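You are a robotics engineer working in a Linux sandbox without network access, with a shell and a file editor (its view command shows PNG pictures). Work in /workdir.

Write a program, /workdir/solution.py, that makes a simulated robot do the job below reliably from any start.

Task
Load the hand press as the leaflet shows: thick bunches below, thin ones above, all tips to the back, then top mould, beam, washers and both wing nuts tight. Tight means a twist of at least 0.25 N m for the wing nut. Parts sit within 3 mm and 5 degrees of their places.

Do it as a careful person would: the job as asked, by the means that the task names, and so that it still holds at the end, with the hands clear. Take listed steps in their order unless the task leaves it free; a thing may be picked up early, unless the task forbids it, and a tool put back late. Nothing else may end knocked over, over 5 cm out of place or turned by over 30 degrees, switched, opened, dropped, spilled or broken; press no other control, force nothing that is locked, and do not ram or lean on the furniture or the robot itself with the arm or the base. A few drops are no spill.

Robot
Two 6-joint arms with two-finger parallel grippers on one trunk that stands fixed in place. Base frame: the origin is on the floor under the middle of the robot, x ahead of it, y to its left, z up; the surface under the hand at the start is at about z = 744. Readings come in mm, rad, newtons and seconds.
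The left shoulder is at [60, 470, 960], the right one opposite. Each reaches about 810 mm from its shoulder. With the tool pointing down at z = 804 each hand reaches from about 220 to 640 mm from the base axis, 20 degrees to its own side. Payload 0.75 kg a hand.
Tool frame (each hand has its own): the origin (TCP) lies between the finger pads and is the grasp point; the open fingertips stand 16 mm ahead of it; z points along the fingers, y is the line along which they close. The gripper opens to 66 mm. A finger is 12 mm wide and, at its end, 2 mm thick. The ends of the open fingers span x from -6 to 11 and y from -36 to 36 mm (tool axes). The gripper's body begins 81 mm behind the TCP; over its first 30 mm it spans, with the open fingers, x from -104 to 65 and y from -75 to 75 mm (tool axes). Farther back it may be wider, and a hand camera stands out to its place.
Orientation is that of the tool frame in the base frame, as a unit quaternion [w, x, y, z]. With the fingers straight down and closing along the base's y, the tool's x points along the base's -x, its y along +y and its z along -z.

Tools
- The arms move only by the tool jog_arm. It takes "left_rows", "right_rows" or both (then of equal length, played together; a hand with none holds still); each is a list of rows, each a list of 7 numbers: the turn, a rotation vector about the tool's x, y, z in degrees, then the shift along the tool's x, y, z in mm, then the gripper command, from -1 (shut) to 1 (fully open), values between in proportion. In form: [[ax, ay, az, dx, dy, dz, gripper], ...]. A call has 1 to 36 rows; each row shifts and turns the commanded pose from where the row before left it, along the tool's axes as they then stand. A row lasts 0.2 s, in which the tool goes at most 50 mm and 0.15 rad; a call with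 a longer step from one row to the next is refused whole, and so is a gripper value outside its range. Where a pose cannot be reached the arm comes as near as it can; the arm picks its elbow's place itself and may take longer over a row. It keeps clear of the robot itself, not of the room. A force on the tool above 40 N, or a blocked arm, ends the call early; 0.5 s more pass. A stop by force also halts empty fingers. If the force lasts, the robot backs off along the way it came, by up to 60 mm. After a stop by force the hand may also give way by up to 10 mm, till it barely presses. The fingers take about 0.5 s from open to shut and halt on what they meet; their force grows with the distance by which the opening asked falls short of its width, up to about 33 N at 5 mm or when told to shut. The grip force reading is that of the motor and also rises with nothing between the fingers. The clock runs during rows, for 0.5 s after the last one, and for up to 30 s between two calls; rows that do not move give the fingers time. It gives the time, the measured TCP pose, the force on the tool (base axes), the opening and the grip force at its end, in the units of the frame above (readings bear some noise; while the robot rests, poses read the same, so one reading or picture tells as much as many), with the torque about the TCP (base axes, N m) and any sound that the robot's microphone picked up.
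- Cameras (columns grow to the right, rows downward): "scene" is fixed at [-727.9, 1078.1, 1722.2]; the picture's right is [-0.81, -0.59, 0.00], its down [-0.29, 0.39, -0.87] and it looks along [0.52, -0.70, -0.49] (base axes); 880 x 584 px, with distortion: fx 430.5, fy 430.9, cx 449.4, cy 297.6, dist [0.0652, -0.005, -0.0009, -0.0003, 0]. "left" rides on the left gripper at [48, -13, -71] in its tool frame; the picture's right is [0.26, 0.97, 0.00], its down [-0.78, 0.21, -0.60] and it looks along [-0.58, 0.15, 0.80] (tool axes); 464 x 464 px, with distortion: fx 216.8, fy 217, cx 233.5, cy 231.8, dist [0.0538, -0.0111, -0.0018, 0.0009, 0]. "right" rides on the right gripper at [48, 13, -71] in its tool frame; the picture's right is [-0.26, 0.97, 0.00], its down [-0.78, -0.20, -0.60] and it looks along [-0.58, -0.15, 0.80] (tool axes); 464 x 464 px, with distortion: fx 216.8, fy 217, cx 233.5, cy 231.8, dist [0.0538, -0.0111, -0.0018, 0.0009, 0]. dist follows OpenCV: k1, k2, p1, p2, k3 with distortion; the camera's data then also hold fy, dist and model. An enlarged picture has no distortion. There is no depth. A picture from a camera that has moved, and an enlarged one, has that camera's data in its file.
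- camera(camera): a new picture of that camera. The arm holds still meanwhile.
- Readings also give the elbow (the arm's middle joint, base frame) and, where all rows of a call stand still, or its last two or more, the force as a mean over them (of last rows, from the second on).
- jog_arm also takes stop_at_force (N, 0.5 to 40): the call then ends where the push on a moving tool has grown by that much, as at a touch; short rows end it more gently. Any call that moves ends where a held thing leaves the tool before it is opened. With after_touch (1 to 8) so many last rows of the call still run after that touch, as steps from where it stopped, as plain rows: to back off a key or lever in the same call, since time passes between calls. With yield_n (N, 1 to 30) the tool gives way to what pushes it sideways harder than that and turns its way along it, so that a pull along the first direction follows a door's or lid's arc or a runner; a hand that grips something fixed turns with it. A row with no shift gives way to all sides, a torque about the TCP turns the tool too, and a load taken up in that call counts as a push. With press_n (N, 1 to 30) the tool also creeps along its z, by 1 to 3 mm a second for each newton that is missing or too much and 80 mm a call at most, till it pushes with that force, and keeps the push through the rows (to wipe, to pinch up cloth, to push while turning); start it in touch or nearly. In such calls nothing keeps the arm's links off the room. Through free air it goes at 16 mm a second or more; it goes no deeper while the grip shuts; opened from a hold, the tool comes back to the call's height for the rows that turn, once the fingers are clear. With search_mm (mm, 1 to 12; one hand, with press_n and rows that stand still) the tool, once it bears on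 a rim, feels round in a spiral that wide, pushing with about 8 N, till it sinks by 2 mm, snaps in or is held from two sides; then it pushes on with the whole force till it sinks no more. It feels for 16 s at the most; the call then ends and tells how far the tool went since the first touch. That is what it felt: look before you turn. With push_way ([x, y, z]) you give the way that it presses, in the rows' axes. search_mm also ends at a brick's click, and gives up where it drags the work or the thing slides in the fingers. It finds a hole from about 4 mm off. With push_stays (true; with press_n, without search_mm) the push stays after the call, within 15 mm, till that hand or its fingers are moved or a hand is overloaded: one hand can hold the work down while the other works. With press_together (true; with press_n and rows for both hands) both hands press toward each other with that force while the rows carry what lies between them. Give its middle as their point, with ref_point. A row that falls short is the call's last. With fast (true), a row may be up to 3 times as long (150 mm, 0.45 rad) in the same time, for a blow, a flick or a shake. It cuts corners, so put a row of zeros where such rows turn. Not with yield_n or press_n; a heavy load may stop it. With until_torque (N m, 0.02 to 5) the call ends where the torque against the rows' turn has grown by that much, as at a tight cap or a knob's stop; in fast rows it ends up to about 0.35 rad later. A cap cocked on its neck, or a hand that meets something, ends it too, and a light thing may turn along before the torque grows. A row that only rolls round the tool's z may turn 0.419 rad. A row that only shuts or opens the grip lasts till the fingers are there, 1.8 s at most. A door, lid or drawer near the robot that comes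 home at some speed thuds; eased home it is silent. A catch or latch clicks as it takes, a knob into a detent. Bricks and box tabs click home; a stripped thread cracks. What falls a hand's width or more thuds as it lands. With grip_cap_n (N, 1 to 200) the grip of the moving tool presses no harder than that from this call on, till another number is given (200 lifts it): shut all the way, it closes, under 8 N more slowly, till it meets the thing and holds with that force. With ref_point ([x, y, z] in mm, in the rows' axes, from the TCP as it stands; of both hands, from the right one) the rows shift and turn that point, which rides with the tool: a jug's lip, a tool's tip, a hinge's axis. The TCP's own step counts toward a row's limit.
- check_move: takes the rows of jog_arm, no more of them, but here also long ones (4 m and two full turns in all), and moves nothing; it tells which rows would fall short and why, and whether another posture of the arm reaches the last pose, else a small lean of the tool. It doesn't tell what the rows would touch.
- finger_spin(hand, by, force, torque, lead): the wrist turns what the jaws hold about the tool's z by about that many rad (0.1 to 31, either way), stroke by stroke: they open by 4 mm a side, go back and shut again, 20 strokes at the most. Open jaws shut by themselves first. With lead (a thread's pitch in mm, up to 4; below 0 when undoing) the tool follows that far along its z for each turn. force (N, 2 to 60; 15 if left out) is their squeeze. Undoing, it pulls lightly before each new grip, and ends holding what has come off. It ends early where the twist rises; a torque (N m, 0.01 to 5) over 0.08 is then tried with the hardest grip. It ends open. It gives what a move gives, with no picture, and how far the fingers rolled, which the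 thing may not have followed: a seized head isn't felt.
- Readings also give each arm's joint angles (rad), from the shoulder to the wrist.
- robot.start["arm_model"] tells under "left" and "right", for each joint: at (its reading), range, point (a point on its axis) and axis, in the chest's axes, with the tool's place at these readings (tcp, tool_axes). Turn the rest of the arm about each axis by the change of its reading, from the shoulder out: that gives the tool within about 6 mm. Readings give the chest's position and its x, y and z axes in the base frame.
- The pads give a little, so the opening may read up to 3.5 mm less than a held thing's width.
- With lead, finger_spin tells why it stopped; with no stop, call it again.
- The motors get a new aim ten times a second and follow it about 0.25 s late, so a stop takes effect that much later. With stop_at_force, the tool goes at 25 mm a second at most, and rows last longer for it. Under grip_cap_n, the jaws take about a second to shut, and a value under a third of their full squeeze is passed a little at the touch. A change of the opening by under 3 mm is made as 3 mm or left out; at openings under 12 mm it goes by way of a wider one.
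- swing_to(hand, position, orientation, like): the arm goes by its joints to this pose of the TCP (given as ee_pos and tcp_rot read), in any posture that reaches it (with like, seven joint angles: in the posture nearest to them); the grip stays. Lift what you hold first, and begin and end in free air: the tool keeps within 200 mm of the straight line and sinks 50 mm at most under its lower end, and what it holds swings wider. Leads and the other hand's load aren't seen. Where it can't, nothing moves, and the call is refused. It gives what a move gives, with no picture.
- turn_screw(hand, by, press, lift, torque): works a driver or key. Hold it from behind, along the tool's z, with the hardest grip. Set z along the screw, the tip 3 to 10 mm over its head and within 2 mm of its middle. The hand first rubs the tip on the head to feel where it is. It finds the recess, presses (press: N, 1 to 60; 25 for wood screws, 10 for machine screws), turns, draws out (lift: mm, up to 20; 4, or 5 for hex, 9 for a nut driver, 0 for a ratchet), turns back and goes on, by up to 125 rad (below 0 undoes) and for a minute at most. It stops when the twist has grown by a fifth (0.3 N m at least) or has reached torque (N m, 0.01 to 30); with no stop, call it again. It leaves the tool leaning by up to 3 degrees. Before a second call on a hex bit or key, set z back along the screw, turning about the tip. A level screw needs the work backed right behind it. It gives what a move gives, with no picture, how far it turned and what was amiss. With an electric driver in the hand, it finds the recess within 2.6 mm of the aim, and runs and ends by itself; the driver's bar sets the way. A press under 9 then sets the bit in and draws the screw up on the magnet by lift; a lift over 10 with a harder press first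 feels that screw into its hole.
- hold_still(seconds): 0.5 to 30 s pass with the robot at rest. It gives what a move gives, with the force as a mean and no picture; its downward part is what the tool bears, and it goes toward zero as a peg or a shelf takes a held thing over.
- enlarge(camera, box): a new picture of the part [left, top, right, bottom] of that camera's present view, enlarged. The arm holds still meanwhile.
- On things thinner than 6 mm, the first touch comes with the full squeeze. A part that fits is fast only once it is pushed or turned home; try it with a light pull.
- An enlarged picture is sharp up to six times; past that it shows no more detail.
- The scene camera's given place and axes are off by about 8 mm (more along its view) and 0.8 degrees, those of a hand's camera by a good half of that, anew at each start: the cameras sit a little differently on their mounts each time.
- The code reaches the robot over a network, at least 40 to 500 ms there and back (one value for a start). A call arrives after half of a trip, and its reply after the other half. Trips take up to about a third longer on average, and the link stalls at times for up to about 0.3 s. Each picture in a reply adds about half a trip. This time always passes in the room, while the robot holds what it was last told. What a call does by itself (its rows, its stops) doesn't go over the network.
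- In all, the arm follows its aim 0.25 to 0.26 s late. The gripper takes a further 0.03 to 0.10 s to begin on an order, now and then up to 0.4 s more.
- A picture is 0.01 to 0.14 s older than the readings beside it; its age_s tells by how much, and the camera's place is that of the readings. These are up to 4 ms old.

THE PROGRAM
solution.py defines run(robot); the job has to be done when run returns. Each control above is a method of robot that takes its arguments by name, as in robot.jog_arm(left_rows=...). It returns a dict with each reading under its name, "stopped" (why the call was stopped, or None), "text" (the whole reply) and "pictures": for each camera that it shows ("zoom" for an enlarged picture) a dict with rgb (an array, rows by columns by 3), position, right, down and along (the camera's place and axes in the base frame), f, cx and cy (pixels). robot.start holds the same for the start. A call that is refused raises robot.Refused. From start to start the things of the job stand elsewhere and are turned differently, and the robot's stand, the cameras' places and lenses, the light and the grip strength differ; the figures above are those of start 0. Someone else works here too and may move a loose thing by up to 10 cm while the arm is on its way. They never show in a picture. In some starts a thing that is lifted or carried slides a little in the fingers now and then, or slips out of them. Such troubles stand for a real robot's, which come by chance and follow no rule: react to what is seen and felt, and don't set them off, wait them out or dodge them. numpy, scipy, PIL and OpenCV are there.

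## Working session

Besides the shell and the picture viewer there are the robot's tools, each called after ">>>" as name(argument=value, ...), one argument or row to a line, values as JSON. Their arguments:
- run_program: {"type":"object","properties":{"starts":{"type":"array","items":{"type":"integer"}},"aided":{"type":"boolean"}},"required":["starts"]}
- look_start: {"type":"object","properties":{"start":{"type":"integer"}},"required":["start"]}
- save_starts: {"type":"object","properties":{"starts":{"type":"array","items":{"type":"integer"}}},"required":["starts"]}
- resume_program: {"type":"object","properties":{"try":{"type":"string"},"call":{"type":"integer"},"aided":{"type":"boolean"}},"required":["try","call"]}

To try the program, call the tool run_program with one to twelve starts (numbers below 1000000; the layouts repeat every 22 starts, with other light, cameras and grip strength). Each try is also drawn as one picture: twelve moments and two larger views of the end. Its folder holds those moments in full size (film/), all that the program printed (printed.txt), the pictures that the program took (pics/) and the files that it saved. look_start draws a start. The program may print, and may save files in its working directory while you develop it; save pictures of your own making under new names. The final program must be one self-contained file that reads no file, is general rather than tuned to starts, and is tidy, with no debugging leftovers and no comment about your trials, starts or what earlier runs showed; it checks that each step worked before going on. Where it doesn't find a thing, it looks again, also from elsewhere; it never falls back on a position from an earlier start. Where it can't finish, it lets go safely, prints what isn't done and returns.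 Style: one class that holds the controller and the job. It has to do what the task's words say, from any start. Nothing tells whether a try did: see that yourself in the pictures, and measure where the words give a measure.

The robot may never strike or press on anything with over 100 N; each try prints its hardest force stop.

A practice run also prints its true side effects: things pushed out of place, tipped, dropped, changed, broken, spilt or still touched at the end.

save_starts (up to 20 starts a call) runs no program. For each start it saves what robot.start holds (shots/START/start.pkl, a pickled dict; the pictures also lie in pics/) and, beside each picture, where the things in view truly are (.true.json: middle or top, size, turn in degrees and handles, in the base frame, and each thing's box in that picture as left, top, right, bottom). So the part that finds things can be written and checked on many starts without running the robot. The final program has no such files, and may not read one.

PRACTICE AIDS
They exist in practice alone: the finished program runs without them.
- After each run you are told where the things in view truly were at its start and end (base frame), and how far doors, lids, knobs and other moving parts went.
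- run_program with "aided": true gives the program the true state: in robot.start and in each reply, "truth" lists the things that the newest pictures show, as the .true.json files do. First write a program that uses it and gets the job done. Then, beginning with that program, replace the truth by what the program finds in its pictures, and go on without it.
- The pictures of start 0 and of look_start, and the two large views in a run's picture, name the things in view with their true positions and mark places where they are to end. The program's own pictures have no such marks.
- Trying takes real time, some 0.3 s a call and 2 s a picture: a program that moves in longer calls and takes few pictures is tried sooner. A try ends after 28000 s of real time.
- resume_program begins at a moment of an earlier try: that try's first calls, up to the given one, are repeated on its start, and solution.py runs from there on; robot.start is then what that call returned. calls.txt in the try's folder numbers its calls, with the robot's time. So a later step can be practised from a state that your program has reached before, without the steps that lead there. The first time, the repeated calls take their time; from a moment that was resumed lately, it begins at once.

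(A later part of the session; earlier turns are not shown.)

```bash
cd /workdir/dev; wc parts/*; cat parts/00_head* parts/05_util* parts/07_shapes* parts/10_arm*
```

```text
    82    569   3229 parts/00_head.py
   144    550   4231 parts/05_util.py
   212   1714  12090 parts/07_shapes.py
   260   1556  13015 parts/10_arm.py
    91    506   4662 parts/20_view.py
   120    807   7353 parts/30_calib.py
   137   1113   8623 parts/40_fit.py
   140   1004   8640 parts/45_find.py
   141    889   7628 parts/50_plan.py
    55    281   2793 parts/60_survey.py
   109    927   7595 parts/70_grasp.py
   198   1240  11303 parts/75_handle.py
   141    943   8194 parts/80_screw.py
   110    515   5006 parts/90_job.py
  1940  12614 104362 total
"""Loads a cigar hand press with two camera-guided arms.

Lengths are in mm and angles in rad. A pose is a 4 x 4 matrix in the base frame.
"""
from itertools import islice, product
from types import SimpleNamespace as Record

import cv2
import numpy as np
from scipy.linalg import block_diag
from scipy.sparse import coo_matrix
from scipy.sparse.csgraph import connected_components, dijkstra
from scipy.spatial import ConvexHull
from scipy.spatial.transform import Rotation

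HANDS = ("left", "right")
SIDE = {"left": 1, "right": -1}
OTHER = {"left": "right", "right": "left"}
X, Y, Z = np.eye(3)
DOWN = np.diag([-1.0, 1.0, -1.0])

# The arm: link lengths, and each joint's stiffness, sag per mm of lever, and friction band.
JOINTS = [0, 1, 3, 4, 5, 6]
UPPER_ARM = np.array([59.55, 0.0, 300.0])
FOREARM = 300.0
WRIST = 199.744
STIFFNESS = 1e3 * np.array([43, 265, 227, 78, 37, 10.4])
SAG = 1e-5 * np.array([0, 4.3, 3.1, 9, 2.7, 0])
SLACK = 1e-3 * np.array([1.8, 2.0, 6.8, 1.7, 2.7, 1.7])
SPARE = np.array([0.03, 0.004, 0.03, 0.03, 0.02, 0.03])
OPEN = 66.0
PICTURE = 464

# What is calibrated for each arm, with its likely size: joint offsets (6), the camera's shift
# and turn on its mount (6), and the shift and tilt of the arm's base (5).
ARM_SPREAD = np.array([0.02, 0.01, 0.01, 0.06, 0.03, 0.05] + [4.0] * 3 + [0.008] * 3
                      + [4.0] * 3 + [0.005] * 2)
VIEW_SPREAD = np.array([0.3] * 3 + [0.001] * 3)
RANGE_SPREAD = 0.012

ROUGH = (6, 6, 8, 0.005, 0.005, 0.03)
THREADED = (1, 1, 5, 0.025, 0.025, 0.006)

# The press and its parts, in their own axes: x from rod to rod, y to the back, z up from the foot.
LAYERS = ("middle mould", "press", "top mould", "beam")
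FLAT = (*LAYERS, "leaflet", "board", "rack")
BUNCHES = ("thick bunch", "thin bunch")
SMALL = {"thin bunch": 6, "thick bunch": 6, "washer": 2, "wing nut": 2}
HOVER = 36.0
REGRASP = 14.0
CRAMP = 4.5
BITE = 2.0
BENCH = (625, 316)
REACH = ((120, -760), (900, 800))
HUBS = ((380, 0), (430, 330), (330, -80))
PATIENCE = 6
TOLERANCE = 3.0
USUAL_TABLE = 740.0
ROD_X = (-131.0, 131.0)
ROD_TOP = 131.0
ROD_STEP = 104.0
NUT_SEAT = 118.5
TIGHT = 0.95
LEAD = 1.5 / (2 * np.pi)
RIB_X = (-85.0, 0.0, 85.0)
GROOVE_X = 35.0 * (np.arange(6) - 2.5)

# The leaflet's steps: what goes in, at which places along the press, and at what height.
STEPS = [("thick bunch", GROOVE_X, 35.5), ("middle mould", [0], 36), ("thin bunch", GROOVE_X, 61.5),
         ("top mould", [0], 62), ("beam", [0], 96), ("washer", ROD_X, 116), ("wing nut", ROD_X, 127.5)]

# Where the left hand looks round from; the right hand mirrors it. Place, heading, lean and roll.
SURVEY = [(430, 170, 1000, -25, 40, 165), (400, 200, 985, -30, 15, 95), (330, 330, 1000, -20, 0, 20),
          (380, 470, 985, 0, 15, -70), (480, 520, 1000, 0, 36, -165), (620, 450, 975, -10, 55, -150),
          (470, 330, 975, -70, 65, -160), (330, 380, 990, 40, 50, -120), (330, 400, 1000, -20, 30, 135),
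          (540, 330, 1000, -10, 50, 160)]

# Forces and torques, a row each, that shake a part over the step below the rods' threads.
SHAKE = (np.sin(np.outer(np.linspace(0, 2 * np.pi, 36), (3, 2, 0, 0, 0, 4))) * (4, 4, 0, 0, 0, 350)
         - (0, 0, 3, 0, 0, 0))

PARKED = np.array([-0.1, -0.3, 2.0, 0, 1.3, 0])

def rot_x(a):
    c, s = np.cos(a), np.sin(a)
    return np.array([[1, 0, 0], [0, c, -s], [0, s, c]])


def rot_y(a):
    c, s = np.cos(a), np.sin(a)
    return np.array([[c, 0, s], [0, 1, 0], [-s, 0, c]])


def rot_z(a):
    c, s = np.cos(a), np.sin(a)
    return np.array([[c, -s, 0], [s, c, 0], [0, 0, 1]])


def rot(vector):
    """The rotation matrix of a rotation vector."""
    return cv2.Rodrigues(np.array(vector, float))[0]


def rotvec(matrix):
    return Rotation.from_matrix(matrix[:3, :3]).as_rotvec()


def frame(position=(0, 0, 0), rotation=np.eye(3)):
    pose = np.eye(4)
    pose[:3, :3] = rotation
    pose[:3, 3] = position
    return pose


def inverse(pose):
    return frame(-pose[:3, 3] @ pose[:3, :3], pose[:3, :3].T)


def apply(pose, points):
    return np.asarray(points, float) @ pose[:3, :3].T + pose[:3, 3]


def moved(pose, shift=(0, 0, 0), turn=(0, 0, 0)):
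    """The pose shifted, and turned about its own origin, both in base axes."""
    return frame(pose[:3, 3] + shift, rot(turn) @ pose[:3, :3])


def gap(start, goal):
    """The shift and the turn that `moved` needs to get from one pose to another."""
    return np.r_[goal[:3, 3] - start[:3, 3], rotvec(goal[:3, :3] @ start[:3, :3].T)]


def blend(start, goal, share):
    step = gap(start, goal) * share
    return moved(start, step[:3], step[3:])


def norm(vectors):
    return np.linalg.norm(vectors, axis=-1)


def unit(vectors):
    vectors = np.asarray(vectors, float)
    return vectors / (norm(vectors)[..., None] + 1e-12)


def skew(vectors):
    """The cross-product matrix of each vector."""
    return np.cross(np.eye(3), np.asarray(vectors)[..., None, :])


def lever(arm):
    """Carries a small shift and turn about one point over to a point that lies `arm` from it."""
    return np.block([[np.eye(3), -skew(arm)], [np.zeros((3, 3)), np.eye(3)]])


def leeway(spread, pose=np.eye(4)):
    """The likely shifts and turns of something, given along a pose's axes, as columns in base axes."""
    return block_diag(pose[:3, :3], pose[:3, :3]) * spread


def wrap(angle, period=2 * np.pi):
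    return (angle + period / 2) % period - period / 2


def heading(vector):
    return np.arctan2(vector[1], vector[0])


def level(pose, height):
    """The pose set flat at a height."""
    return frame([*pose[:2, 3], height], rot_z(heading(pose[:3, 0])))


def slanted(tools, angle):
    """Poses of the tool, turned about the upright through its fingertips."""
    turned = frame(rotation=rot_z(angle)) @ tools
    turned[..., 3] += (tools - turned) @ (0, 0, 8, 1)
    return turned


def leading(flags):
    """How many flags are set before the first that is not."""
    return int(np.argmin([*flags, False]))


def smooth(path):
    """Which steps of a joint path are within reach and free of jumps."""
    return np.abs(np.diff(path, axis=0)).max(1) < 0.5


def totals(index, values, count=None):
    """The sum of the values that share each index."""
    sums = np.zeros((count or index.max() + 1, *values.shape[1:]))
    np.add.at(sums, index, values)
    return sums


def grid(low, high, step, height):
    """Places on a level, with x along the columns and y along the rows."""
    xs, ys = (np.arange(low[k], high[k], step, dtype=float) for k in (0, 1))
    return np.stack(np.broadcast_arrays(xs, ys[:, None], height), -1)


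def sample(image, pixels, mode=cv2.INTER_LINEAR):
    return cv2.remap(image, np.asarray(pixels, np.float32), None, mode)


def tone(colours):
    return np.log(np.add(colours, 8, dtype=np.float32))


def alike(tones, shape):
    """How near, from 0 to 1, tones are to a shape's colour. Hue counts more than warmth or brightness."""
    odds = (tones - tone(shape.colour)) @ np.array([[-16, 32, -16], [6, 0, -6], [0, 4, 0]]).T
    return np.exp(-np.sum(odds ** 2, -1) / (10 if shape.matt else 25))


def pointing(bearing, lean, roll):
    """The tool pointing down, leaned out towards a bearing, and rolled about itself."""
    return rot_z(bearing) @ rot_y(-lean) @ DOWN @ rot_z(roll)



LOOKS = np.array([frame(rotation=pointing(*np.radians([bearing, lean, roll]))) for lean in range(0, 61, 15)
                  for bearing in range(0, 360 if lean else 1, 30) for roll in range(0, 360, 30)])

# A thing's edges are samples, each a row of: point, tangent, the wall that hangs from the edge,
# and a radius (for the outline of a round body, whose point lies on its axis).

def polygon(corners, height, wall, spacing=10.0):
    """The edges of a level face. Counter-clockwise for a solid, clockwise for a hollow."""
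    corners, rows = np.array(corners, float), []
    for a, b in zip(corners, np.roll(corners, -1, 0)):
        count = max(1, int(norm(b - a) / spacing))
        rows += [[*(a + (b - a) * (k + 1) / (count + 1)), height, *unit(b - a), 0, 0, 0, -wall, 0]
                 for k in range(count)]
    return np.array(rows)


def rectangle(x, half_x, half_y, height, wall):
    return polygon([[x - half_x, -half_y], [x + half_x, -half_y], [x + half_x, half_y],
                    [x - half_x, half_y]], height, wall)


def circle(x, radius, height, wall, count=12):
    """The rim of a level disc or, with a negative radius, of a hole."""
    return np.array([[x + abs(radius) * np.cos(a), radius * np.sin(a), height, -np.sin(a),
                      np.sign(radius) * np.cos(a), 0, 0, 0, -wall, 0]
                     for a in np.arange(count) * 2 * np.pi / count])


def flanks(x, heights, radii):
    """Both outlines of an upright round body."""
    radii = np.broadcast_to(radii, len(heights))
    return np.array([[x, 0, z, 0, 0, side, 0, 0, 0, r] for z, r in zip(heights, radii)
                     for side in (1, -1)])


def eared_board(ear, height):
    half = np.array([[-111, -75], [111, -75], [111, -20], [ear, -20], [ear, 20], [111, 20]])
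    return polygon([*half, *-half], height, height)


def holes(height):
    return np.vstack([circle(x, -5.5, height, height) for x in ROD_X])


def grooves(half, height):
    return np.vstack([polygon([[x - half, -66], [x - half, 43], [x - 0.86 * half, 52], [x - 3, 66],
                               [x + 3, 66], [x + 0.86 * half, 52], [x + half, 43], [x + half, -66]],
                              height, 12) for x in GROOVE_X])


def wings():
    """The outlines of both faces of a wing nut's wings."""
    upright = rot_x(np.pi / 2)
    right, left = np.array(WING), np.array(WING[::-1]) * [-1, 1]
    face = np.vstack([polygon(corners, 1.75, 3.5, 2.5) for corners in (right, left)])
    face = face[np.abs(face[:, 0]) > 11]
    return np.vstack([face @ block_diag(*[turn.T] * 3, 1) for turn in (upright, rot_z(np.pi) @ upright)])


def solid(corners, planes=None):
    """A convex solid: its corners, the planes of its faces, and the box round it."""
    corners = np.array(corners, float)
    if planes is None:
        planes = np.unique(ConvexHull(corners).equations.round(5), axis=0)
    return Record(corners=corners, planes=planes, bounds=np.concatenate([corners.min(0), -corners.max(0)]))


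def placed(solids, pose):
    back = inverse(pose)
    return [solid(apply(pose, s.corners), s.planes @ back) for s in solids]


def distance(body, points):
    """How far points lie outside a solid; a little less than that near its edges."""
    return (body.planes[:, :3] @ np.atleast_2d(points).T + body.planes[:, 3:]).max(0)


def block(low, high):
    return solid(list(product(*zip(low, high))))


def box(x, half_x, half_y, top):
    return block((x - half_x, -half_y, 0), (x + half_x, half_y, top))


def lathe(x, profile, count=12):
    """An upright round solid, from its heights and radii."""
    return solid([[x + r * np.cos(a), r * np.sin(a), z] for z, r in profile
                  for a in np.arange(count) * 2 * np.pi / count])


def skin(solids, spacing):
    """Points that cover the faces of some solids."""
    points = []
    for body in solids:
        points.append(body.corners)
        for triangle in body.corners[ConvexHull(body.corners).simplices]:
            count = int(2 * norm(np.ptp(triangle, axis=0)) / spacing) + 1
            shares = [(i, j, count - i - j) for i in range(count + 1) for j in range(count + 1 - i)]
            points.append(np.array(shares) @ triangle / count)
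    points = np.vstack(points)
    return points[np.unique(points // spacing, axis=0, return_index=True)[1]]


# The gripper in the tool's frame: the finger on the +y side when shut, and the body behind it.
FINGER = solid([[x, y, z] for z, xs, ys in [(16, (-1, 10), (0, 2.5)), (-55, (-22, 24), (7, 28)),
                                            (-75, (-26, 24), (9, 34))] for x in xs for y in ys])
PALM = [block((-22, -75, -112), (22, 75, -81)), block((-104, -22, -135), (-22, 22, -88)),
        block((22, -28, -112), (65, 28, -78)), block((-35, -38, -235), (35, 38, -112))]
FINGER_SKIN = np.vstack([skin([FINGER], 9), *(p for p in skin([FINGER], 3) if p[2] > 2)])
PALM_SKIN = np.vstack([skin(PALM[:3], 14), skin(PALM[3:], 30)])
PAD = np.array([(x, 0, 16 - back) for back in np.arange(0, 45, 0.5) for x in np.arange(-15, 20, 0.5)
                if -1 - 0.3 * back <= x <= 10 + 0.2 * back])
FOREARM_SOLID = block((-40, -40, -40), (40, 40, FOREARM))
PLATFORM = block((-200, -612, 745), (172, 612, 848))


def pinches(yaws, low, face, width, wide, place=(0, 0), cost=0.0, sink=0.0, most=63, step=7, rest=np.eye(4)):
    """Holds at every lean, as poses of the tool in a thing's frame.

    The fingers close across `place`, along y turned by each yaw, from `wide` to `width`. They
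    reach down to the height `low` and touch the thing between the two heights of `face`. Their
    last `sink` mm go into a hollow or press on the ground. All this is for the thing at `rest`.
    """
    holds = []
    for lean in np.radians(np.arange(-most, most + 1, step)):
        turn = rot_y(-lean) @ DOWN
        pad = PAD @ turn.T
        rise = low - pad[:, 2].min()
        touch = pad[(pad[:, 2] + rise >= face[0]) & (pad[:, 2] + rise <= face[1])]
        holds += [Record(pose=inverse(rest) @ frame((*place, 0), rot_z(yaw)) @ frame((-touch[:, 0].mean(), 0, rise), turn),
                         width=width, wide=wide, sink=sink, cost=cost + lean ** 2) for yaw in np.radians(yaws)]
    return holds


def turns(axis, degrees):
    return [frame(rotation=rot(axis * angle)) for angle in np.radians(degrees)]


def shape(edges, solids, spacing=9.0, holds=(), twins=(np.eye(4),), loose=(4, 4, 1, 0.005, 0.005, 0.02), drop=0, matt=False, holes=(), tilts=(0,), slide=(3, 0.7, 2, 0.02, 0.1, 0.02), **more):
    """A kind of thing. `twins` are the turns that leave it looking the same."""
    holds = [hold for hold in holds
             if min(distance(body, apply(hold.pose, PALM_SKIN)).min() for body in solids) > 5]
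    points = skin(solids, spacing)
    return Record(edges=np.vstack(edges), solids=solids, skin=points, middle=(points.min(0) + points.max(0)) / 2, holds=holds,
                  size=norm(np.ptp(points, axis=0)) / 2, loose=loose, twins=np.array(twins), drop=drop, matt=matt, tilts=tilts, slide=slide, holes=np.outer(holes, X), **more)


def bunch(radius, colour, tint):
    """A bunch about its middle, with its tip towards +y."""
    heights, laid = np.r_[-60:38:6, 40:64:2.5], rot_x(-np.pi / 2)
< truncated lines 392-432 >
...weight=4.7, squeeze=200),
    "beam": shape(
        [rectangle(0, 150, 19, 20, 20), holes(20)], [box(0, 150, 19, 20)],
        holds=[hold for x in range(-120, 121, 10) for hold in pinches([0], 5, (0, 20), 38, 54, (x, 0), abs(x) / 25 + (x / 85) ** 10)], drop=6,
        twins=turns(Z, (0, 180)), patches=[(0, 150, 19, RED)], holes=ROD_X, weight=1.5, squeeze=200),
    "washer": shape(
        [circle(0, 15, 2.5, 2.5, 32), circle(0, -5.3, 2.5, 2.5, 16)], [lathe(0, [(0, 15), (2.5, 15)], 16)], 4,
        holds=pinches([0], -3, (-1, 2), 29, 40, sink=4, most=49), twins=turns(Z, np.arange(0, 360, 10)), slide=(2, 0.5, 2, 0.02, 0.3, 0.02), holes=[0], weight=0.1, squeeze=200,
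        matt=True, lies_on=(*LAYERS, "rack", "board"), colour=(222, 216, 212), tint=(-3, -3, 7), spot=(15, 15), rests=[frame(), frame(8 * Z)], loose=(4, 4, 3, 0.03, 0.03, 0.001)),
    "wing nut": shape(
        [wings(), circle(0, 8.5, 12, 12, 20), circle(0, -5, 12, 12, 16), circle(0, -10.5, 0, -12, 20),
         circle(0, 5, 0, -12, 16), flanks(0, [2, 4, 6, 8, 10], [10.2, 9.8, 9.5, 9.2, 8.8])],
        [lathe(0, [(0, 10.5), (12, 8.5)], 16),
         *(solid([[side * x, y, z] for x, z in WING for y in (-2, 2)]) for side in (1, -1))], 4,
        holds=pinches([0], 2.5, (2, 12), 20, 34) + pinches([90], 11, (14.5, 20), 50, 62, cost=15)
        + pinches((90, -90), -2, (1, 5), 50, 62, (0, -4), 20, 3, 49, rest=LYING),
        twins=turns(Z, (0, 180)), holes=[0], weight=0.3, squeeze=200, lies_on=(*LAYERS, "rack", "board"), colour=(122, 96, 52), tint=(-4, 9, -5), spot=(10, 27),
        rests=[turn @ rest for turn in turns(Z, (68, 90, 112, -79, -101)) for rest in (
            frame(), frame(rotation=rot_x(0.45)), frame(rotation=rot_y(0.35)), LYING)],
        tilts=(0, 0.45, 1.93), loose=(4, 4, 4, 0.2, 0.2, 0.15)),
    "thick bunch": bunch(10.0, (102, 75, 55), (5, -5, 0)),
    "thin bunch": bunch(8.0, (173, 133, 77), (0, 3.5, -3.5)),
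}

class Trouble(Exception):
    """A step did not work."""


class Thing:
    """Something on the table. `screens` are the solids that may hide it from a camera."""

    def __init__(self, kind, pose):
        self.kind, self.shape, self.pose = kind, SHAPES[kind], pose
        self.screens, self.matt, self.done = [], self.shape.matt, False

    @property
    def middle(self):
        return apply(self.pose, self.shape.middle)


class PressLoader:
    """The controller for both arms and the job of loading the press."""

    def __init__(self, robot):
        self.robot = robot
        self.reading = dict(robot.start)
        self.arms = {}
        for hand in HANDS:
            model = robot.start["arm_model"][hand]
            shoulder = np.round(np.add(model["point"][1], robot.start["chest position"]))
            arm = Record(shoulder=shoulder, limits=np.array(model["range"])[JOINTS] + np.outer(SPARE, (1, -1)),
                         error=np.zeros(len(ARM_SPREAD)), load=0.0,
                         grip=OPEN, held=None)
            self.arms[hand] = arm
            arm.q = self.read_joints(hand)
            tool = self.chain(hand, arm.q)[0]
            arm.command = frame(tool[:3, 3] + 9 * Z, DOWN)
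            camera = self.stated_pose(robot.start["pictures"][hand])
            arm.mount = inverse(tool) @ camera
            arm.lens = self.optics(robot.start["pictures"][hand])
        self.table = USUAL_TABLE
        self.things = []

    # ------------------------------------------------------------------ kinematics

    def chain(self, hand, q):
        """The tool's pose as the motors see it, and a point and the axis of each joint."""
        sign, shoulder = -SIDE[hand], self.arms[hand].shoulder
        waist = rot_z(sign * q[0])
        elbow = shoulder + waist @ rot_y(q[1]) @ UPPER_ARM
        forearm = waist @ rot_y(q[1] + q[2]) @ rot_z(sign * q[3])
        wrist = elbow + FOREARM * forearm[:, 2]
        tool = forearm @ rot_y(q[4]) @ rot_z(sign * q[5])
        points = np.array([shoulder, shoulder, elbow, wrist, wrist, wrist])
        axes = np.array([sign * Z, waist[:, 1], waist[:, 1], sign * forearm[:, 2], forearm[:, 1],
                         sign * tool[:, 2]])
        return frame(wrist + WRIST * tool[:, 2], tool), points, axes

    def base_error(self, hand, error):
        shoulder, tilt = self.arms[hand].shoulder, rot([error[15], error[16], 0])
        return frame(shoulder + error[12:15] - tilt @ shoulder, tilt)

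    def tool_at(self, hand, q, error=None):
        """Where the tool truly is at these joint readings."""
        error = self.arms[hand].error if error is None else error
        return self.base_error(hand, error) @ self.chain(hand, q + error[:6])[0]

    def tool(self, hand):
        return self.tool_at(hand, self.arms[hand].q)

    def mount(self, hand, error=None):
        """The hand camera's true pose in the tool's frame."""
        error = self.arms[hand].error if error is None else error
        return moved(self.arms[hand].mount, error[6:9], error[9:12])

    def solve_all(self, hand, poses, flex):
        """The joint readings that truly put the tool at each pose, or NaN where it is out of reach.

        The sign of `flex` says which way the wrist is to be bent.
        """
        arm, sign, flex = self.arms[hand], -SIDE[hand], np.sign(flex)
        poses = inverse(self.base_error(hand, arm.error)) @ poses
        wrist = poses[:, :3, 3] - WRIST * poses[:, :3, 2] - arm.shoulder
        upper, crank = norm(UPPER_ARM), np.arctan2(UPPER_ARM[0], UPPER_ARM[2])
        cosine = np.clip((norm(wrist) ** 2 - upper ** 2 - FOREARM ** 2) / (2 * upper * FOREARM), -1, 1)
        bend, waist = np.arccos(cosine), heading(wrist.T)
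        lean = (np.arctan2(norm(wrist[:, :2]), wrist[:, 2])
                - np.arctan2(FOREARM * np.sin(bend), upper + FOREARM * cosine))
        m = Rotation.from_euler("zy", -np.c_[waist, lean + bend]).as_matrix() @ poses[:, :3, :3]
        q = np.c_[sign * waist, lean - crank, bend + crank, sign * heading(flex * m[:, :, 2].T),
                  flex * np.arccos(np.clip(m[:, 2, 2], -1, 1)),
                  sign * np.arctan2(flex * m[:, 2, 1], -flex * m[:, 2, 0])] - arm.error[:6]
        within = np.all((q > arm.limits[:, 0]) & (q < arm.limits[:, 1]), 1)
        q[~within | (np.abs(cosine) > 0.997) | (flex * q[:, 4] < 0.15)] = np.nan
        return q

    def solve(self, hand, pose, flex=1):
        q = self.solve_all(hand, pose[None], flex)[0]
        return None if np.isnan(q[0]) else q

    def read_joints(self, hand):
        """The joint angles, sharpened by the finer readings of the tool's and the elbow's places."""
        q = np.array(self.reading[hand + "_joint angles"])[JOINTS]
        pose, points, axes = self.chain(hand, q)
        turn = Rotation.from_quat(np.roll(self.reading[hand + "_tcp_rot"], -1)).as_matrix()
        elbow = np.cross(axes, points[2] - points).T * [1, 1, 0, 0, 0, 0]
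        slopes = np.vstack([np.cross(axes, pose[:3, 3] - points).T, axes.T, elbow, np.eye(6)])
        misses = np.r_[gap(pose, frame(self.reading[hand + "_ee_pos"], turn)),
                       self.reading[hand + "_elbow"] - points[2], np.zeros(6)]
        noise = np.repeat([0.05, 0.0007, 0.05, 0.0006, 0.0006], 3)
        return q + np.linalg.lstsq(slopes / noise[:, None], misses / noise, rcond=None)[0]

    # ------------------------------------------------------------------ motion

    def call(self, name, **arguments):
        try:
            reply = getattr(self.robot, name)(**arguments)
        except self.robot.Refused as refusal:
            raise Trouble(str(refusal)) from refusal
        if "left_ee_pos" in reply:
            self.reading = reply
            for hand, arm in self.arms.items():
                arm.q = self.read_joints(hand)
                if arm.held:
                    arm.held.pose = self.tool(hand) @ arm.hold
        return reply

    def opening(self, hand):
        return self.reading[hand + "_opening"]

    def row(self, hand, pose):
        """The jog row that takes a hand's commanded pose to this one."""
        arm = self.arms[hand]
        step = inverse(arm.command) @ pose
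        turn, shift = np.degrees(rotvec(step)).round(1), step[:3, 3].round(1)
        arm.command = arm.command @ frame(shift, rot(np.radians(turn)))
        return np.r_[turn, shift, 2 * arm.grip / OPEN - 1].tolist()

    def drive(self, aims, **options):
        """Plays joint aims on one or both hands, a row each unless that is too far."""
        poses = [[self.arms[hand].command for hand in aims]]
        for joints in zip(*aims.values()):
            pairs = [(last, self.chain(hand, q)[0]) for last, hand, q in zip(poses[-1], aims, joints)]
            count = 1 + int(np.max(norm([gap(*pair).reshape(2, 3) for pair in pairs]) / (48, 0.14)))
            poses += [[blend(*pair, (k + 1) / count) for pair in pairs] for k in range(count)]
        for first in range(1, len(poses), 36):
            rows = {hand + "_rows": [self.row(hand, step[k]) for step in poses[first:first + 36]] for k, hand in enumerate(aims)}
            reply = self.call("jog_arm", **rows, **options)
            if reply["stopped"] or "out of reach" in reply["text"]:
                for hand in aims:
                    arm = self.arms[hand]
                    arm.command = self.chain(hand, self.aim(hand, arm.q, 0))[0]
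                raise Trouble(reply["stopped"] or "the arm fell short")

    def aim(self, hand, q, way):
        """The aim that brings the joints to q against the arm's weight, its load and its friction."""
        arm = self.arms[hand]
        tool, points, axes = self.chain(hand, q)
        sag = (SAG * np.cross(axes, apply(tool, -100 * Z) - points)[:, 2]
               + arm.load / STIFFNESS * np.cross(axes, tool[:3, 3] - points)[:, 2])
        return q + sag + way * (SLACK + np.abs(sag) * [0, 0.52, 0, 0, 0, 0])

    def follow(self, paths, free=True, rest=0, **options):
        """Follows joint paths. In free air, what is missed at the end corrects later aims."""
        aims, ways = {}, {}
        for hand, path in paths.items():
            path = self.eased(self.arms[hand], path, free) if len(paths) == 1 else path
            ways[hand] = self.friction_ways(self.arms[hand].q, path)
            aims[hand] = [self.aim(hand, q, way) for q, way in zip(path, ways[hand])]
            aims[hand] += aims[hand][-1:] * rest
        self.drive(aims, **options)
        for hand, path in paths.items():
            arm, aim = self.arms[hand], aims[hand][-1]
            if free and np.abs(path[-1] - arm.q).max() < 0.2:
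                miss = 0.6 * np.abs(ways[hand][-1]) * np.clip(path[-1] - arm.q, -0.03, 0.03)
                arm.command = arm.command @ inverse(self.chain(hand, aim)[0]) @ self.chain(hand, aim - miss)[0]

    @staticmethod
    def eased(arm, path, free):
        """A path on which a stretched arm goes slowly and does not move shoulder and elbow against each other.

        Their friction together would read as a force that stops the arm, so the rising one goes first.
        """
        steps = [arm.q]
        for a, b in zip([arm.q, *path], path):
            for q in np.linspace(a, b, 2 + int(abs(b[2] - a[2]) / (0.05 if min(a[2], b[2]) < 0.95 + 0.05 * arm.load else 0.25)))[1:]:
                step = (q - steps[-1]) * (0, 1, 1, 0, 0, 0)
                if free and step[1] * step[2] < 0 and q[2] < (0.8 + 0.06 * arm.load if step[2] > 0 else 0.72):
                    steps += [np.where(step > 0, steps[-1], q)] * 2 + [q]
                steps.append(q)
        return steps[1:]

    @staticmethod
    def friction_ways(start, path, width=0.0015):
        """For each step and joint, the side (-1 to 1) from which the joint is being dragged."""
        way, ways = np.zeros(6), []
        for step in np.diff([start, *path], axis=0):
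            way = np.clip(way + step / width, -1, 1)
            if step[1:3].any():
                way[1:3] *= step[1:3] != 0
            ways.append(way)
        return np.array(ways)

    def joint_line(self, hand, start, goal, count=None):
        """A straight path in joint space, in steps that fit into jog rows."""
        return list(np.linspace(start, goal, (count or self.row_count(hand, start, goal)) + 1)[1:])

    def row_count(self, hand, start, goal):
        poses = [self.chain(hand, q)[0] for q in np.linspace(start, goal, 7)]
        steps = np.array([gap(a, b) for a, b in zip(poses, poses[1:])])
        return int(6 * max(norm(steps[:, :3]).max() / 26, norm(steps[:, 3:]).max() / 0.1)) + 1


    def straight(self, hand, start, goal, step=25.0):
        """A straight path of the tool from joint angles to a pose."""
        begin, path = self.tool_at(hand, start), [start]
        way = gap(begin, goal)
        count = int(max(norm(way[:3]) / step, norm(way[3:]) / 0.08)) + 1
        for share in np.arange(1, count + 1) / count:
            q = self.solve(hand, blend(begin, goal, share), start[4])
                raise Trouble("a pose is out of reach")
            path.append(q)
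        return path[1:]

    def persist(self, hand, find_path, **options):
        """Follows a path, and finds it anew after a stop by the joints' friction."""
        for attempt in range(4):
            path = find_path()
            try:
                return self.follow({hand: path}, **options)
            except Trouble as trouble:
                if attempt == 3 or not self.still_holds(hand):
                    raise trouble

    def still_holds(self, hand):
        arm = self.arms[hand]
        return not arm.held or self.opening(hand) > 0.6 * arm.way.hold.width

    def glide(self, hand, goal, step=25.0, **options):
        self.persist(hand, lambda: self.straight(hand, self.arms[hand].q, goal, step), **options)

    def settle(self, hand, goal, across=1.0, height=1.5, tries=5):
        """Brings the tool to a pose and corrects it till it is that near."""
        held = self.arms[hand].held
        for _ in range(tries):
            miss = gap(self.tool(hand), goal)
            if max(norm(miss[:2]), norm(miss[3:]) * (0.7 * held.shape.size if held else 40)) < across and abs(miss[2]) < height:
                return
            self.glide(hand, goal, 12, rest=1)

    def bear(self, hand, wrenches, **options):
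        """Leans on what the tool touches with each force (N) and torque (N mm) in turn, a row each."""
        q = self.arms[hand].q
        tool, points, axes = self.chain(hand, q)
        torques = wrenches @ np.vstack([np.cross(axes, tool[:3, 3] - points).T, axes.T]) / STIFFNESS
        self.drive({hand: [self.aim(hand, q, np.clip(lean / 0.003, -1, 1)) + lean for lean in torques]}, **options)

    def set_grip(self, hand, opening, rows=3, **options):
        self.arms[hand].grip = opening
        still = [0.0] * 6 + [2 * opening / OPEN - 1]
        self.call("jog_arm", **{hand + "_rows": [still] * rows}, **options)
```

```bash
cd /workdir/dev; cat parts/50_plan* parts/60_survey* 
```

```text
    # ------------------------------------------------------------------ keeping clear

    def obstacles(self, skip=()):
        return [body for thing in self.things if thing not in skip
                for body in placed(thing.shape.solids, thing.pose)]

    def surroundings(self, hand):
        """All that an arm has to keep clear of."""
        return self.obstacles([self.arms[hand].held]) + self.arm_solids(OTHER[hand])

    @staticmethod
    def clearance(points, obstacles, enough=40.0):
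        """How near the points come to the obstacles."""
        gaps = ([body.bounds for body in obstacles] - np.r_[points.max(0), -points.min(0)]).max(1)
        for k in np.argsort(gaps):
            if gaps[k] > max(enough, 0):
                break
            enough = min(enough, distance(obstacles[k], points).min())
        return enough

    @staticmethod
    def hand_solids(tool, opening):
        return [*placed([FINGER], tool @ frame(Y * opening / 2)),
                *placed([FINGER], tool @ frame(-Y * opening / 2, np.diag([1, -1, 1]))), *placed(PALM, tool)]

    @staticmethod
    def fingers(opening):
        finger = FINGER_SKIN + Y * opening / 2
        return np.vstack([finger, finger * [1, -1, 1]])

    def arm_solids(self, hand):
        _, points, axes = self.chain(hand, self.arms[hand].q)
        along = unit(points[3] - points[2])
        forearm = frame(points[2], np.column_stack([np.cross(axes[2], along), axes[2], along]))
        return self.hand_solids(self.tool(hand), self.opening(hand)) + placed([FOREARM_SOLID], forearm)

    def arm_room(self, hand, q, opening, obstacles):
        """The free room round an arm. Its bulky parts need more of it than its fingers."""
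        tool = self.tool_at(hand, q)
        read, joints, _ = self.chain(hand, q)
        fingers, palm = apply(tool, self.fingers(opening)), apply(tool, PALM_SKIN)
        return min(self.clearance(fingers, obstacles), 3 * (fingers[:, 2].min() - self.table),
                   self.clearance(palm, obstacles) - 4, palm[:, 2].min() - self.table - 4,
                   distance(PLATFORM, apply(read, np.vstack([PALM_SKIN, self.fingers(opening)]))).min(),
                   self.clearance(np.linspace(*joints[2:4], 7), obstacles, 90) - 50,
                   norm(palm[:, :2] - joints[0, :2]).min() - 85)

    def travel_room(self, hand, q, obstacles):
        """The free room round an arm and what it holds."""
        arm = self.arms[hand]
        least = self.arm_room(hand, q, max(arm.grip, self.opening(hand)), obstacles)
        if arm.held:
            load = apply(self.tool_at(hand, q) @ arm.hold, arm.held.shape.skin)
            least = min(least, self.clearance(load, [*obstacles, PLATFORM]), load[:, 2].min() - self.table)
        return least

    def raised(self, hand, q, rise):
        """Joint angles with the tool that much higher, drawn in where the reach needs it."""
        tool = self.tool_at(hand, q)
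        inward = unit((self.arms[hand].shoulder - tool[:3, 3]) * [1, 1, 0])
        for draw in (0, 0.25, 0.5, 1):
            higher = self.solve(hand, moved(tool, rise * (Z + draw * inward)), q[4])
            if higher is not None and np.abs(higher - q).max() < 1.2:
                return higher
        return q

    def exits(self, hand, q):
        """Postures by way of which an arm may leave this one: raised, backed off or drawn in."""
        tool = self.tool_at(hand, q)
        ways = unit(np.array([self.arms[hand].shoulder - tool[:3, 3], -tool[:3, 2], -X]) * [1, 1, 0])
        shifts = [up * Z + back for up in (15, 55, 110, 180) for back in (0 * Z, *(55 * ways), *(130 * ways))]
        exits = self.solve_all(hand, np.array([moved(tool, shift) for shift in shifts]), q[4])
        return exits[np.abs(exits - q).max(1) < 1.6]

    def route(self, hand, goal):
        """A short path through free air to these joint angles, slower where it is tight."""
        start, obstacles = self.arms[hand].q, self.surroundings(hand)
        ends = [(self.chain(hand, q)[0], self.travel_room(hand, q, obstacles)) for q in (start, goal)]
        folded = [np.r_[q[0], -0.3, bend, q[3:]] for q in np.linspace(start, goal, 3) for bend in (1.2, 1.8)]
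        stops = np.vstack([start, goal, self.exits(hand, start), self.exits(hand, goal), folded])

        def spare(q, care):
            tool = self.chain(hand, q)[0]
            return self.travel_room(hand, q, obstacles) - min(25 * care, *(
                min(room - 2, 0.7 * room) + 0.15 * care * norm(gap(end, tool) * np.repeat([1, 50], 3)) for end, room in ends))

        for care in (1, 0.3):
            lengths = 0.1 + norm((stops - stops[:, None]) * (1, 1, 0.7, 0.4, 0.4, 0.3))
            lengths[:, [spare(q, care) < 0 for q in stops]] = np.inf
            while (before := dijkstra(lengths, indices=0, return_predecessors=True)[1])[1] >= 0:
                path, k = [], 1
                while k and all(spare(q, care) >= 0 for q in np.linspace(
                        stops[before[k]], stops[k], 2 * self.row_count(hand, stops[before[k]], stops[k]) + 1)):
                    path, k = self.joint_line(hand, stops[before[k]], stops[k]) + path, before[k]
                if not k:
                    return [q for a, b in zip([start, *path], path) for q in np.linspace(
                        a, b, 3 if self.travel_room(hand, (a + b) / 2, obstacles) < 20 else 2)[1:]]
                lengths[before[k], k] = np.inf
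        raise Trouble("no free way for the arm")

    def travel(self, hand, goal):
        self.persist(hand, lambda: self.route(hand, goal), rest=1)

    def lift(self, hand):
        arm = self.arms[hand]
        goal = self.raised(hand, arm.q, HOVER)
        self.persist(hand, lambda: self.joint_line(hand, arm.q, goal), rest=1)

    def nearer_hand(self, place):
        return min(HANDS, key=lambda hand: norm(self.arms[hand].shoulder - place))

    def parked(self, hand):
        return np.abs(self.arms[hand].q - PARKED)[:5].max() < 0.1

    def park(self, hand):
        """Takes an arm out of the other one's way."""
        if not self.parked(hand):
            self.travel(hand, np.r_[PARKED[:5], np.clip(self.arms[hand].q[5], -1.5, 1.5)])

    def face(self, hand, thing, range_, side=Z, near=None):
        """Turns a hand's camera on a thing, with a free line of sight and as nearly from the given side as it can."""
        arm, obstacles, fars = self.arms[hand], self.surroundings(hand), np.array([1, 1.25, 1.6, 2.1])
        poses = np.vstack([frame(thing.middle) @ LOOKS @ frame((0.24 * far - 48, 0, 71 - far))
                           for far in (range_ + thing.shape.size) * fars])
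        q, eyes = self.solve_all(hand, poses, 1), (poses @ self.mount(hand))[:, :3, 3]
        costs = (5 * norm(unit(eyes - thing.middle) - unit(side)) + 3 * np.repeat(fars, len(LOOKS))
                 + 0.3 * self.strain(hand, q) + 0.3 * np.abs(q - (arm.q if near is None else near)).sum(1))
        top = apply(thing.pose, thing.shape.skin[::1 + len(thing.shape.skin) // 30])
        top[:, 2] = top[:, 2].max()
        screens, best, least, arm.grip = [PLATFORM, *self.obstacles([thing])], None, np.inf, OPEN
        for k in np.argsort(costs):
            if not costs[k] < least:
                break
            room = self.travel_room(hand, q[k], obstacles)
            cost = costs[k] + max(30 - room, 0) / 3 + 20 * max(self.hidden(top, eyes[k], screens).mean() - 0.15, 0)
            if room > 12 and cost < least:
                best, least = q[k], cost
        if best is None:
            raise Trouble(f"no hand can look at the {thing.kind}")
        self.travel(hand, best)

    # ------------------------------------------------------------------ the survey

    def look_round(self):
        """Pictures of the whole table from both hands."""
        views = []
        for hand in HANDS if self.things else ():
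            self.park(hand)
            self.arms[hand].grip = OPEN
        for x, y, z, bearing, lean, roll in SURVEY:
            goals = {hand: self.solve(hand, frame((x, y * side, z), pointing(
                *np.radians([bearing * side, lean, roll * side])))) for hand, side in SIDE.items()}
            count = max(self.row_count(hand, self.arms[hand].q, goals[hand]) for hand in HANDS)
            self.follow({hand: self.joint_line(hand, self.arms[hand].q, goals[hand], count)
                         for hand in HANDS}, rest=2)
            views += [self.look(hand) for hand in HANDS]
        return views

    def take_stock(self, views):
        seen = self.sightings(views)
        self.calibrate(views, seen, np.repeat([20, 8, 3, 1, 0.6], 5))
        for view in views:
            view.free = self.past_fingers(view)
        for kind in LAYERS:
            thing = Thing(kind, None)
            pose = self.find_flat(thing, views, grid(*REACH, 5, self.table + 22)).pose
            if not self.things:
                self.table = pose[2, 3]
            thing.pose = level(pose, self.table)
            self.things.append(thing)
        self.calibrate(views, seen, [0.6] * 6, self.things)
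        self.middle, self.press, self.top, self.beam = self.things
        self.press.done = True
        for kind in ("leaflet", "board", "rack", "rack"):
            places = self.bench_grid(6)
            if kind == "leaflet":
                places = grid((0, -400), (500, 400), 6, 6) + self.press.pose[:3, 3]
            thing = Thing(kind, None)
            thing.pose = level(self.find_flat(thing, views, places).pose, self.table)
            self.things.append(thing)
        self.middle.pose = self.right_way_round(self.middle, self.middle.pose, views)
        for kind, count in SMALL.items():
            fits = self.find_small(Thing(kind, None), views, self.bench_grid(2.5), count)
            self.things += [Thing(kind, fit.pose) for fit in fits[:count]]

    def right_way_round(self, thing, pose, views):
        """A mould's pose, told from its half turn by the grooves' tips or by the word on its front."""
        def lettering(pose):
            shades = tone(self.top_view(views, apply(pose, grid((24, -65), (62, -40), 1, 18))))
            return shades[13:].mean() - shades[:9].mean()

        def tips(pose):
            return self.fit(thing, pose, self.nearest_views(views, pose[:3, 3]), leeway(ROUGH) / 5, (1, 1)).share

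        return max(pose @ turns(Z, (0, 180)), key=lettering if thing.kind == "top mould" else tips)
```

```bash
cd /workdir/dev; cat parts/70_grasp* 
```

```text
    # ------------------------------------------------------------------ planning grasps

    def strain(self, hand, q):
        """How awkward postures are: near a joint's limit, stretched out, or with a straight wrist."""
        low, high = self.arms[hand].limits.T
        margins = np.c_[q - low, high - q, q[:, 2] - 0.36, np.abs(q[:, 4]) - 0.15] - 0.01
        strain = np.sum(20 * np.exp(-margins / 0.06), 1) + 4 * np.maximum(1.1 - q[:, 2], 0) ** 2
        return np.where(margins.min(1) > 0, strain, np.inf)

    def on_rods(self, shape, pose):
        """Whether a thing at this pose has a rod in or under its hole."""
        return any(norm(np.abs(apply(inverse(self.press.pose) @ pose, hole)[:2]) - (ROD_X[1], 0)) < 5 for hole in shape.holes)

    def threaded(self, thing):
        """Whether a thing hangs on the rods by all its holes."""
        holes = apply(inverse(self.press.pose) @ thing.pose, thing.shape.holes)
        return len(holes) and np.all((norm(np.abs(holes[:, :2]) - (ROD_X[1], 0)) < 4) & (holes[:, 2] < ROD_TOP - 0.5))

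    def station(self, shape, pose, goal=False, cost=0.0, slant=0.0):
        """A pose of a thing, with the cost of coming down on it by each hand, hold, twin and wrist bend."""
        rise = max(HOVER, self.on_rods(shape, pose) * (self.table + ROD_TOP + 15 - pose[2, 3]))
        poses = pose @ (turns(Z, range(0, 360, 10)) if goal and len(shape.holes) == 1 else shape.twins)
        tools, drop = poses @ np.array([hold.pose for hold in shape.holds])[:, None], goal * shape.drop
        tools = slanted(tools, slant)
        upright = (tools[..., 2, 2] < -0.3) & (np.abs(tools[..., 2, 1]) < 0.65)
        costs, tools = np.full((2, *upright.shape, 2), np.inf), tools[upright]
        for (h, hand), (f, flex) in product(enumerate(HANDS), enumerate((1, -1))) if len(tools) else ():
            q, over = (self.solve_all(hand, frame(up * Z) @ tools, flex) for up in (min(drop, 6), rise))
            costs[h, ..., f][upright] = np.where(np.abs(over - q).max(1) < 1.2, 20 * tools[:, 2, 1] ** 2
                                                 + np.maximum(self.strain(hand, q), self.strain(hand, over)), np.inf)
        costs += cost + CRAMP + np.array([hold.cost for hold in shape.holds])[:, None, None]
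        return Record(poses=poses, slant=slant, goal=goal, rise=rise, drop=drop, costs=costs.reshape(2 * len(shape.holds), -1), ways={})

    def check_way(self, shape, station, grip, option, obstacles):
        """Adds to the cost of one way down to a station what its lack of room comes to."""
        hand, hold = HANDS[grip // len(shape.holds)], shape.holds[grip % len(shape.holds)]
        pose, flex = station.poses[option // 2], (1, -1)[option % 2]
        tool, wide = slanted(pose @ hold.pose, station.slant), hold.wide + 30 * abs(station.slant)
        over, room = self.solve(hand, moved(tool, station.rise * Z), flex), -np.inf
        for drop in range(0, station.drop + 1, 2):
            q = self.solve(hand, moved(tool, (drop + hold.sink) * Z), flex)
            if q is not None:
                room = self.arm_room(hand, q, wide, obstacles)
                if room > 0.5 or room < drop - station.drop - 2:
                    break
        if room > -BITE and q is not None:
            room = min(room, *(self.arm_room(hand, k, wide, obstacles) for k in ((q + over) / 2, over)))
        station.costs[grip, option] += 6 / (room + BITE) + 0.3 * drop - CRAMP if room > -BITE else np.inf
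        station.ways[grip, option] = Record(hand=hand, hold=hold, pose=pose, over=over, drop=drop, wide=wide,
                                            rise=station.rise, slant=station.slant, goal=station.goal)

    def cheapest(self, thing, stations, limit):
        """The first pick and put of the cheapest chain of moves from the first station to the last."""
        obstacles, last = self.obstacles([thing]), len(stations) - 1
        least = np.array([station.costs.min(1) for station in stations])
        while True:
            spent, legs = np.r_[0, np.full(last, np.inf)], [[] for _ in stations]
            for _ in range(3):
                holding = spent[:, None] + least
                arriving = holding.min(0) + least + REGRASP
                grips, origins = arriving.argmin(1), holding.argmin(0)
                legs = [legs[origins[grip]] + [(origins[grip], grip), (k, grip)]
                        if arriving[k, grip] < spent[k] else legs[k] for k, grip in enumerate(grips)]
                spent = np.minimum(spent, arriving.min(1))
            if spent[last] > limit:
                return None
            steps = [(k, grip, stations[k].costs[grip].argmin()) for k, grip in legs[last]]
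            if all((grip, option) in stations[k].ways for k, grip, option in steps):
                pick, put = (stations[k].ways[grip, option] for k, grip, option in steps[:2])
                return Record(pick=pick, put=put, cost=spent[last])
            for k, grip, option in steps:
                if (grip, option) not in stations[k].ways:
                    self.check_way(thing.shape, stations[k], grip, option, obstacles)
                    least[k, grip] = stations[k].costs[grip].min()

    def resting_places(self, thing):
        """Stations at which a thing can be laid down to be taken anew: free grooves, and free places on the bench."""
        shape, obstacles, stations = thing.shape, self.obstacles([thing]), []
        if thing.kind in BUNCHES and not self.middle.done:
            others = self.obstacles([thing, self.middle])
            poses = [self.middle.pose @ frame((x, 0, 31)) @ turn for x in GROOVE_X for turn in turns(Z, (0, 180))]
            stations = [self.station(shape, pose) for pose in poses if self.clearance(apply(pose, shape.skin), others) > 5]
        outline, places = shape.skin[::1 + len(shape.skin) // 300], self.bench_grid(20).reshape(-1, 3)[:, :2]
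        places = np.vstack([thing.pose[:2, 3], places[self.on_bench(np.c_[places, 0 * places[:, 0]], 40)]])
        for hub, tilt, yaw in product((thing.pose[:2, 3], *HUBS), shape.tilts, range(0, 1 if thing.kind == "washer" else 360, 30)):
            turn = self.press.pose[:3, :3] @ rot_z(np.radians(yaw)) @ rot_x(tilt)
            height = self.table - (shape.skin @ turn[2]).min()
            poses = (frame((*place, height), turn) for place in places[np.argsort(norm(places - hub))[:80]])
            free = (pose for pose in poses if self.clearance(apply(pose, outline), obstacles, 15) > 14
                    and self.on_bench(apply(pose, outline), 10).all())
            stations += [self.station(shape, pose, cost=2) for pose in islice(free, 1)]
        return stations

    def plan(self, thing, goal):
        """The next pick and put that bring a thing towards a goal, by way of resting places if need be.

        A bunch that cannot well be taken squarely is taken at a slant, and turns as the fingers shut.
        """
        start, end = self.station(thing.shape, thing.pose), self.station(thing.shape, goal, True)
        if move := self.cheapest(thing, [start, end], 3 * REGRASP):
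            return move
        onward = [*self.resting_places(thing), end]
        move = self.cheapest(thing, [start, *onward], 20 * REGRASP)
        if thing.kind in BUNCHES and not (move and move.cost < 5 * REGRASP):
            for slant in (0.2, -0.2, 0.4, -0.4, 0.6, -0.6):
                start = self.station(thing.shape, thing.pose, cost=15 + 20 * abs(slant), slant=slant)
                move = self.cheapest(thing, [start, *onward], move.cost if move else 20 * REGRASP) or move
        return move
```

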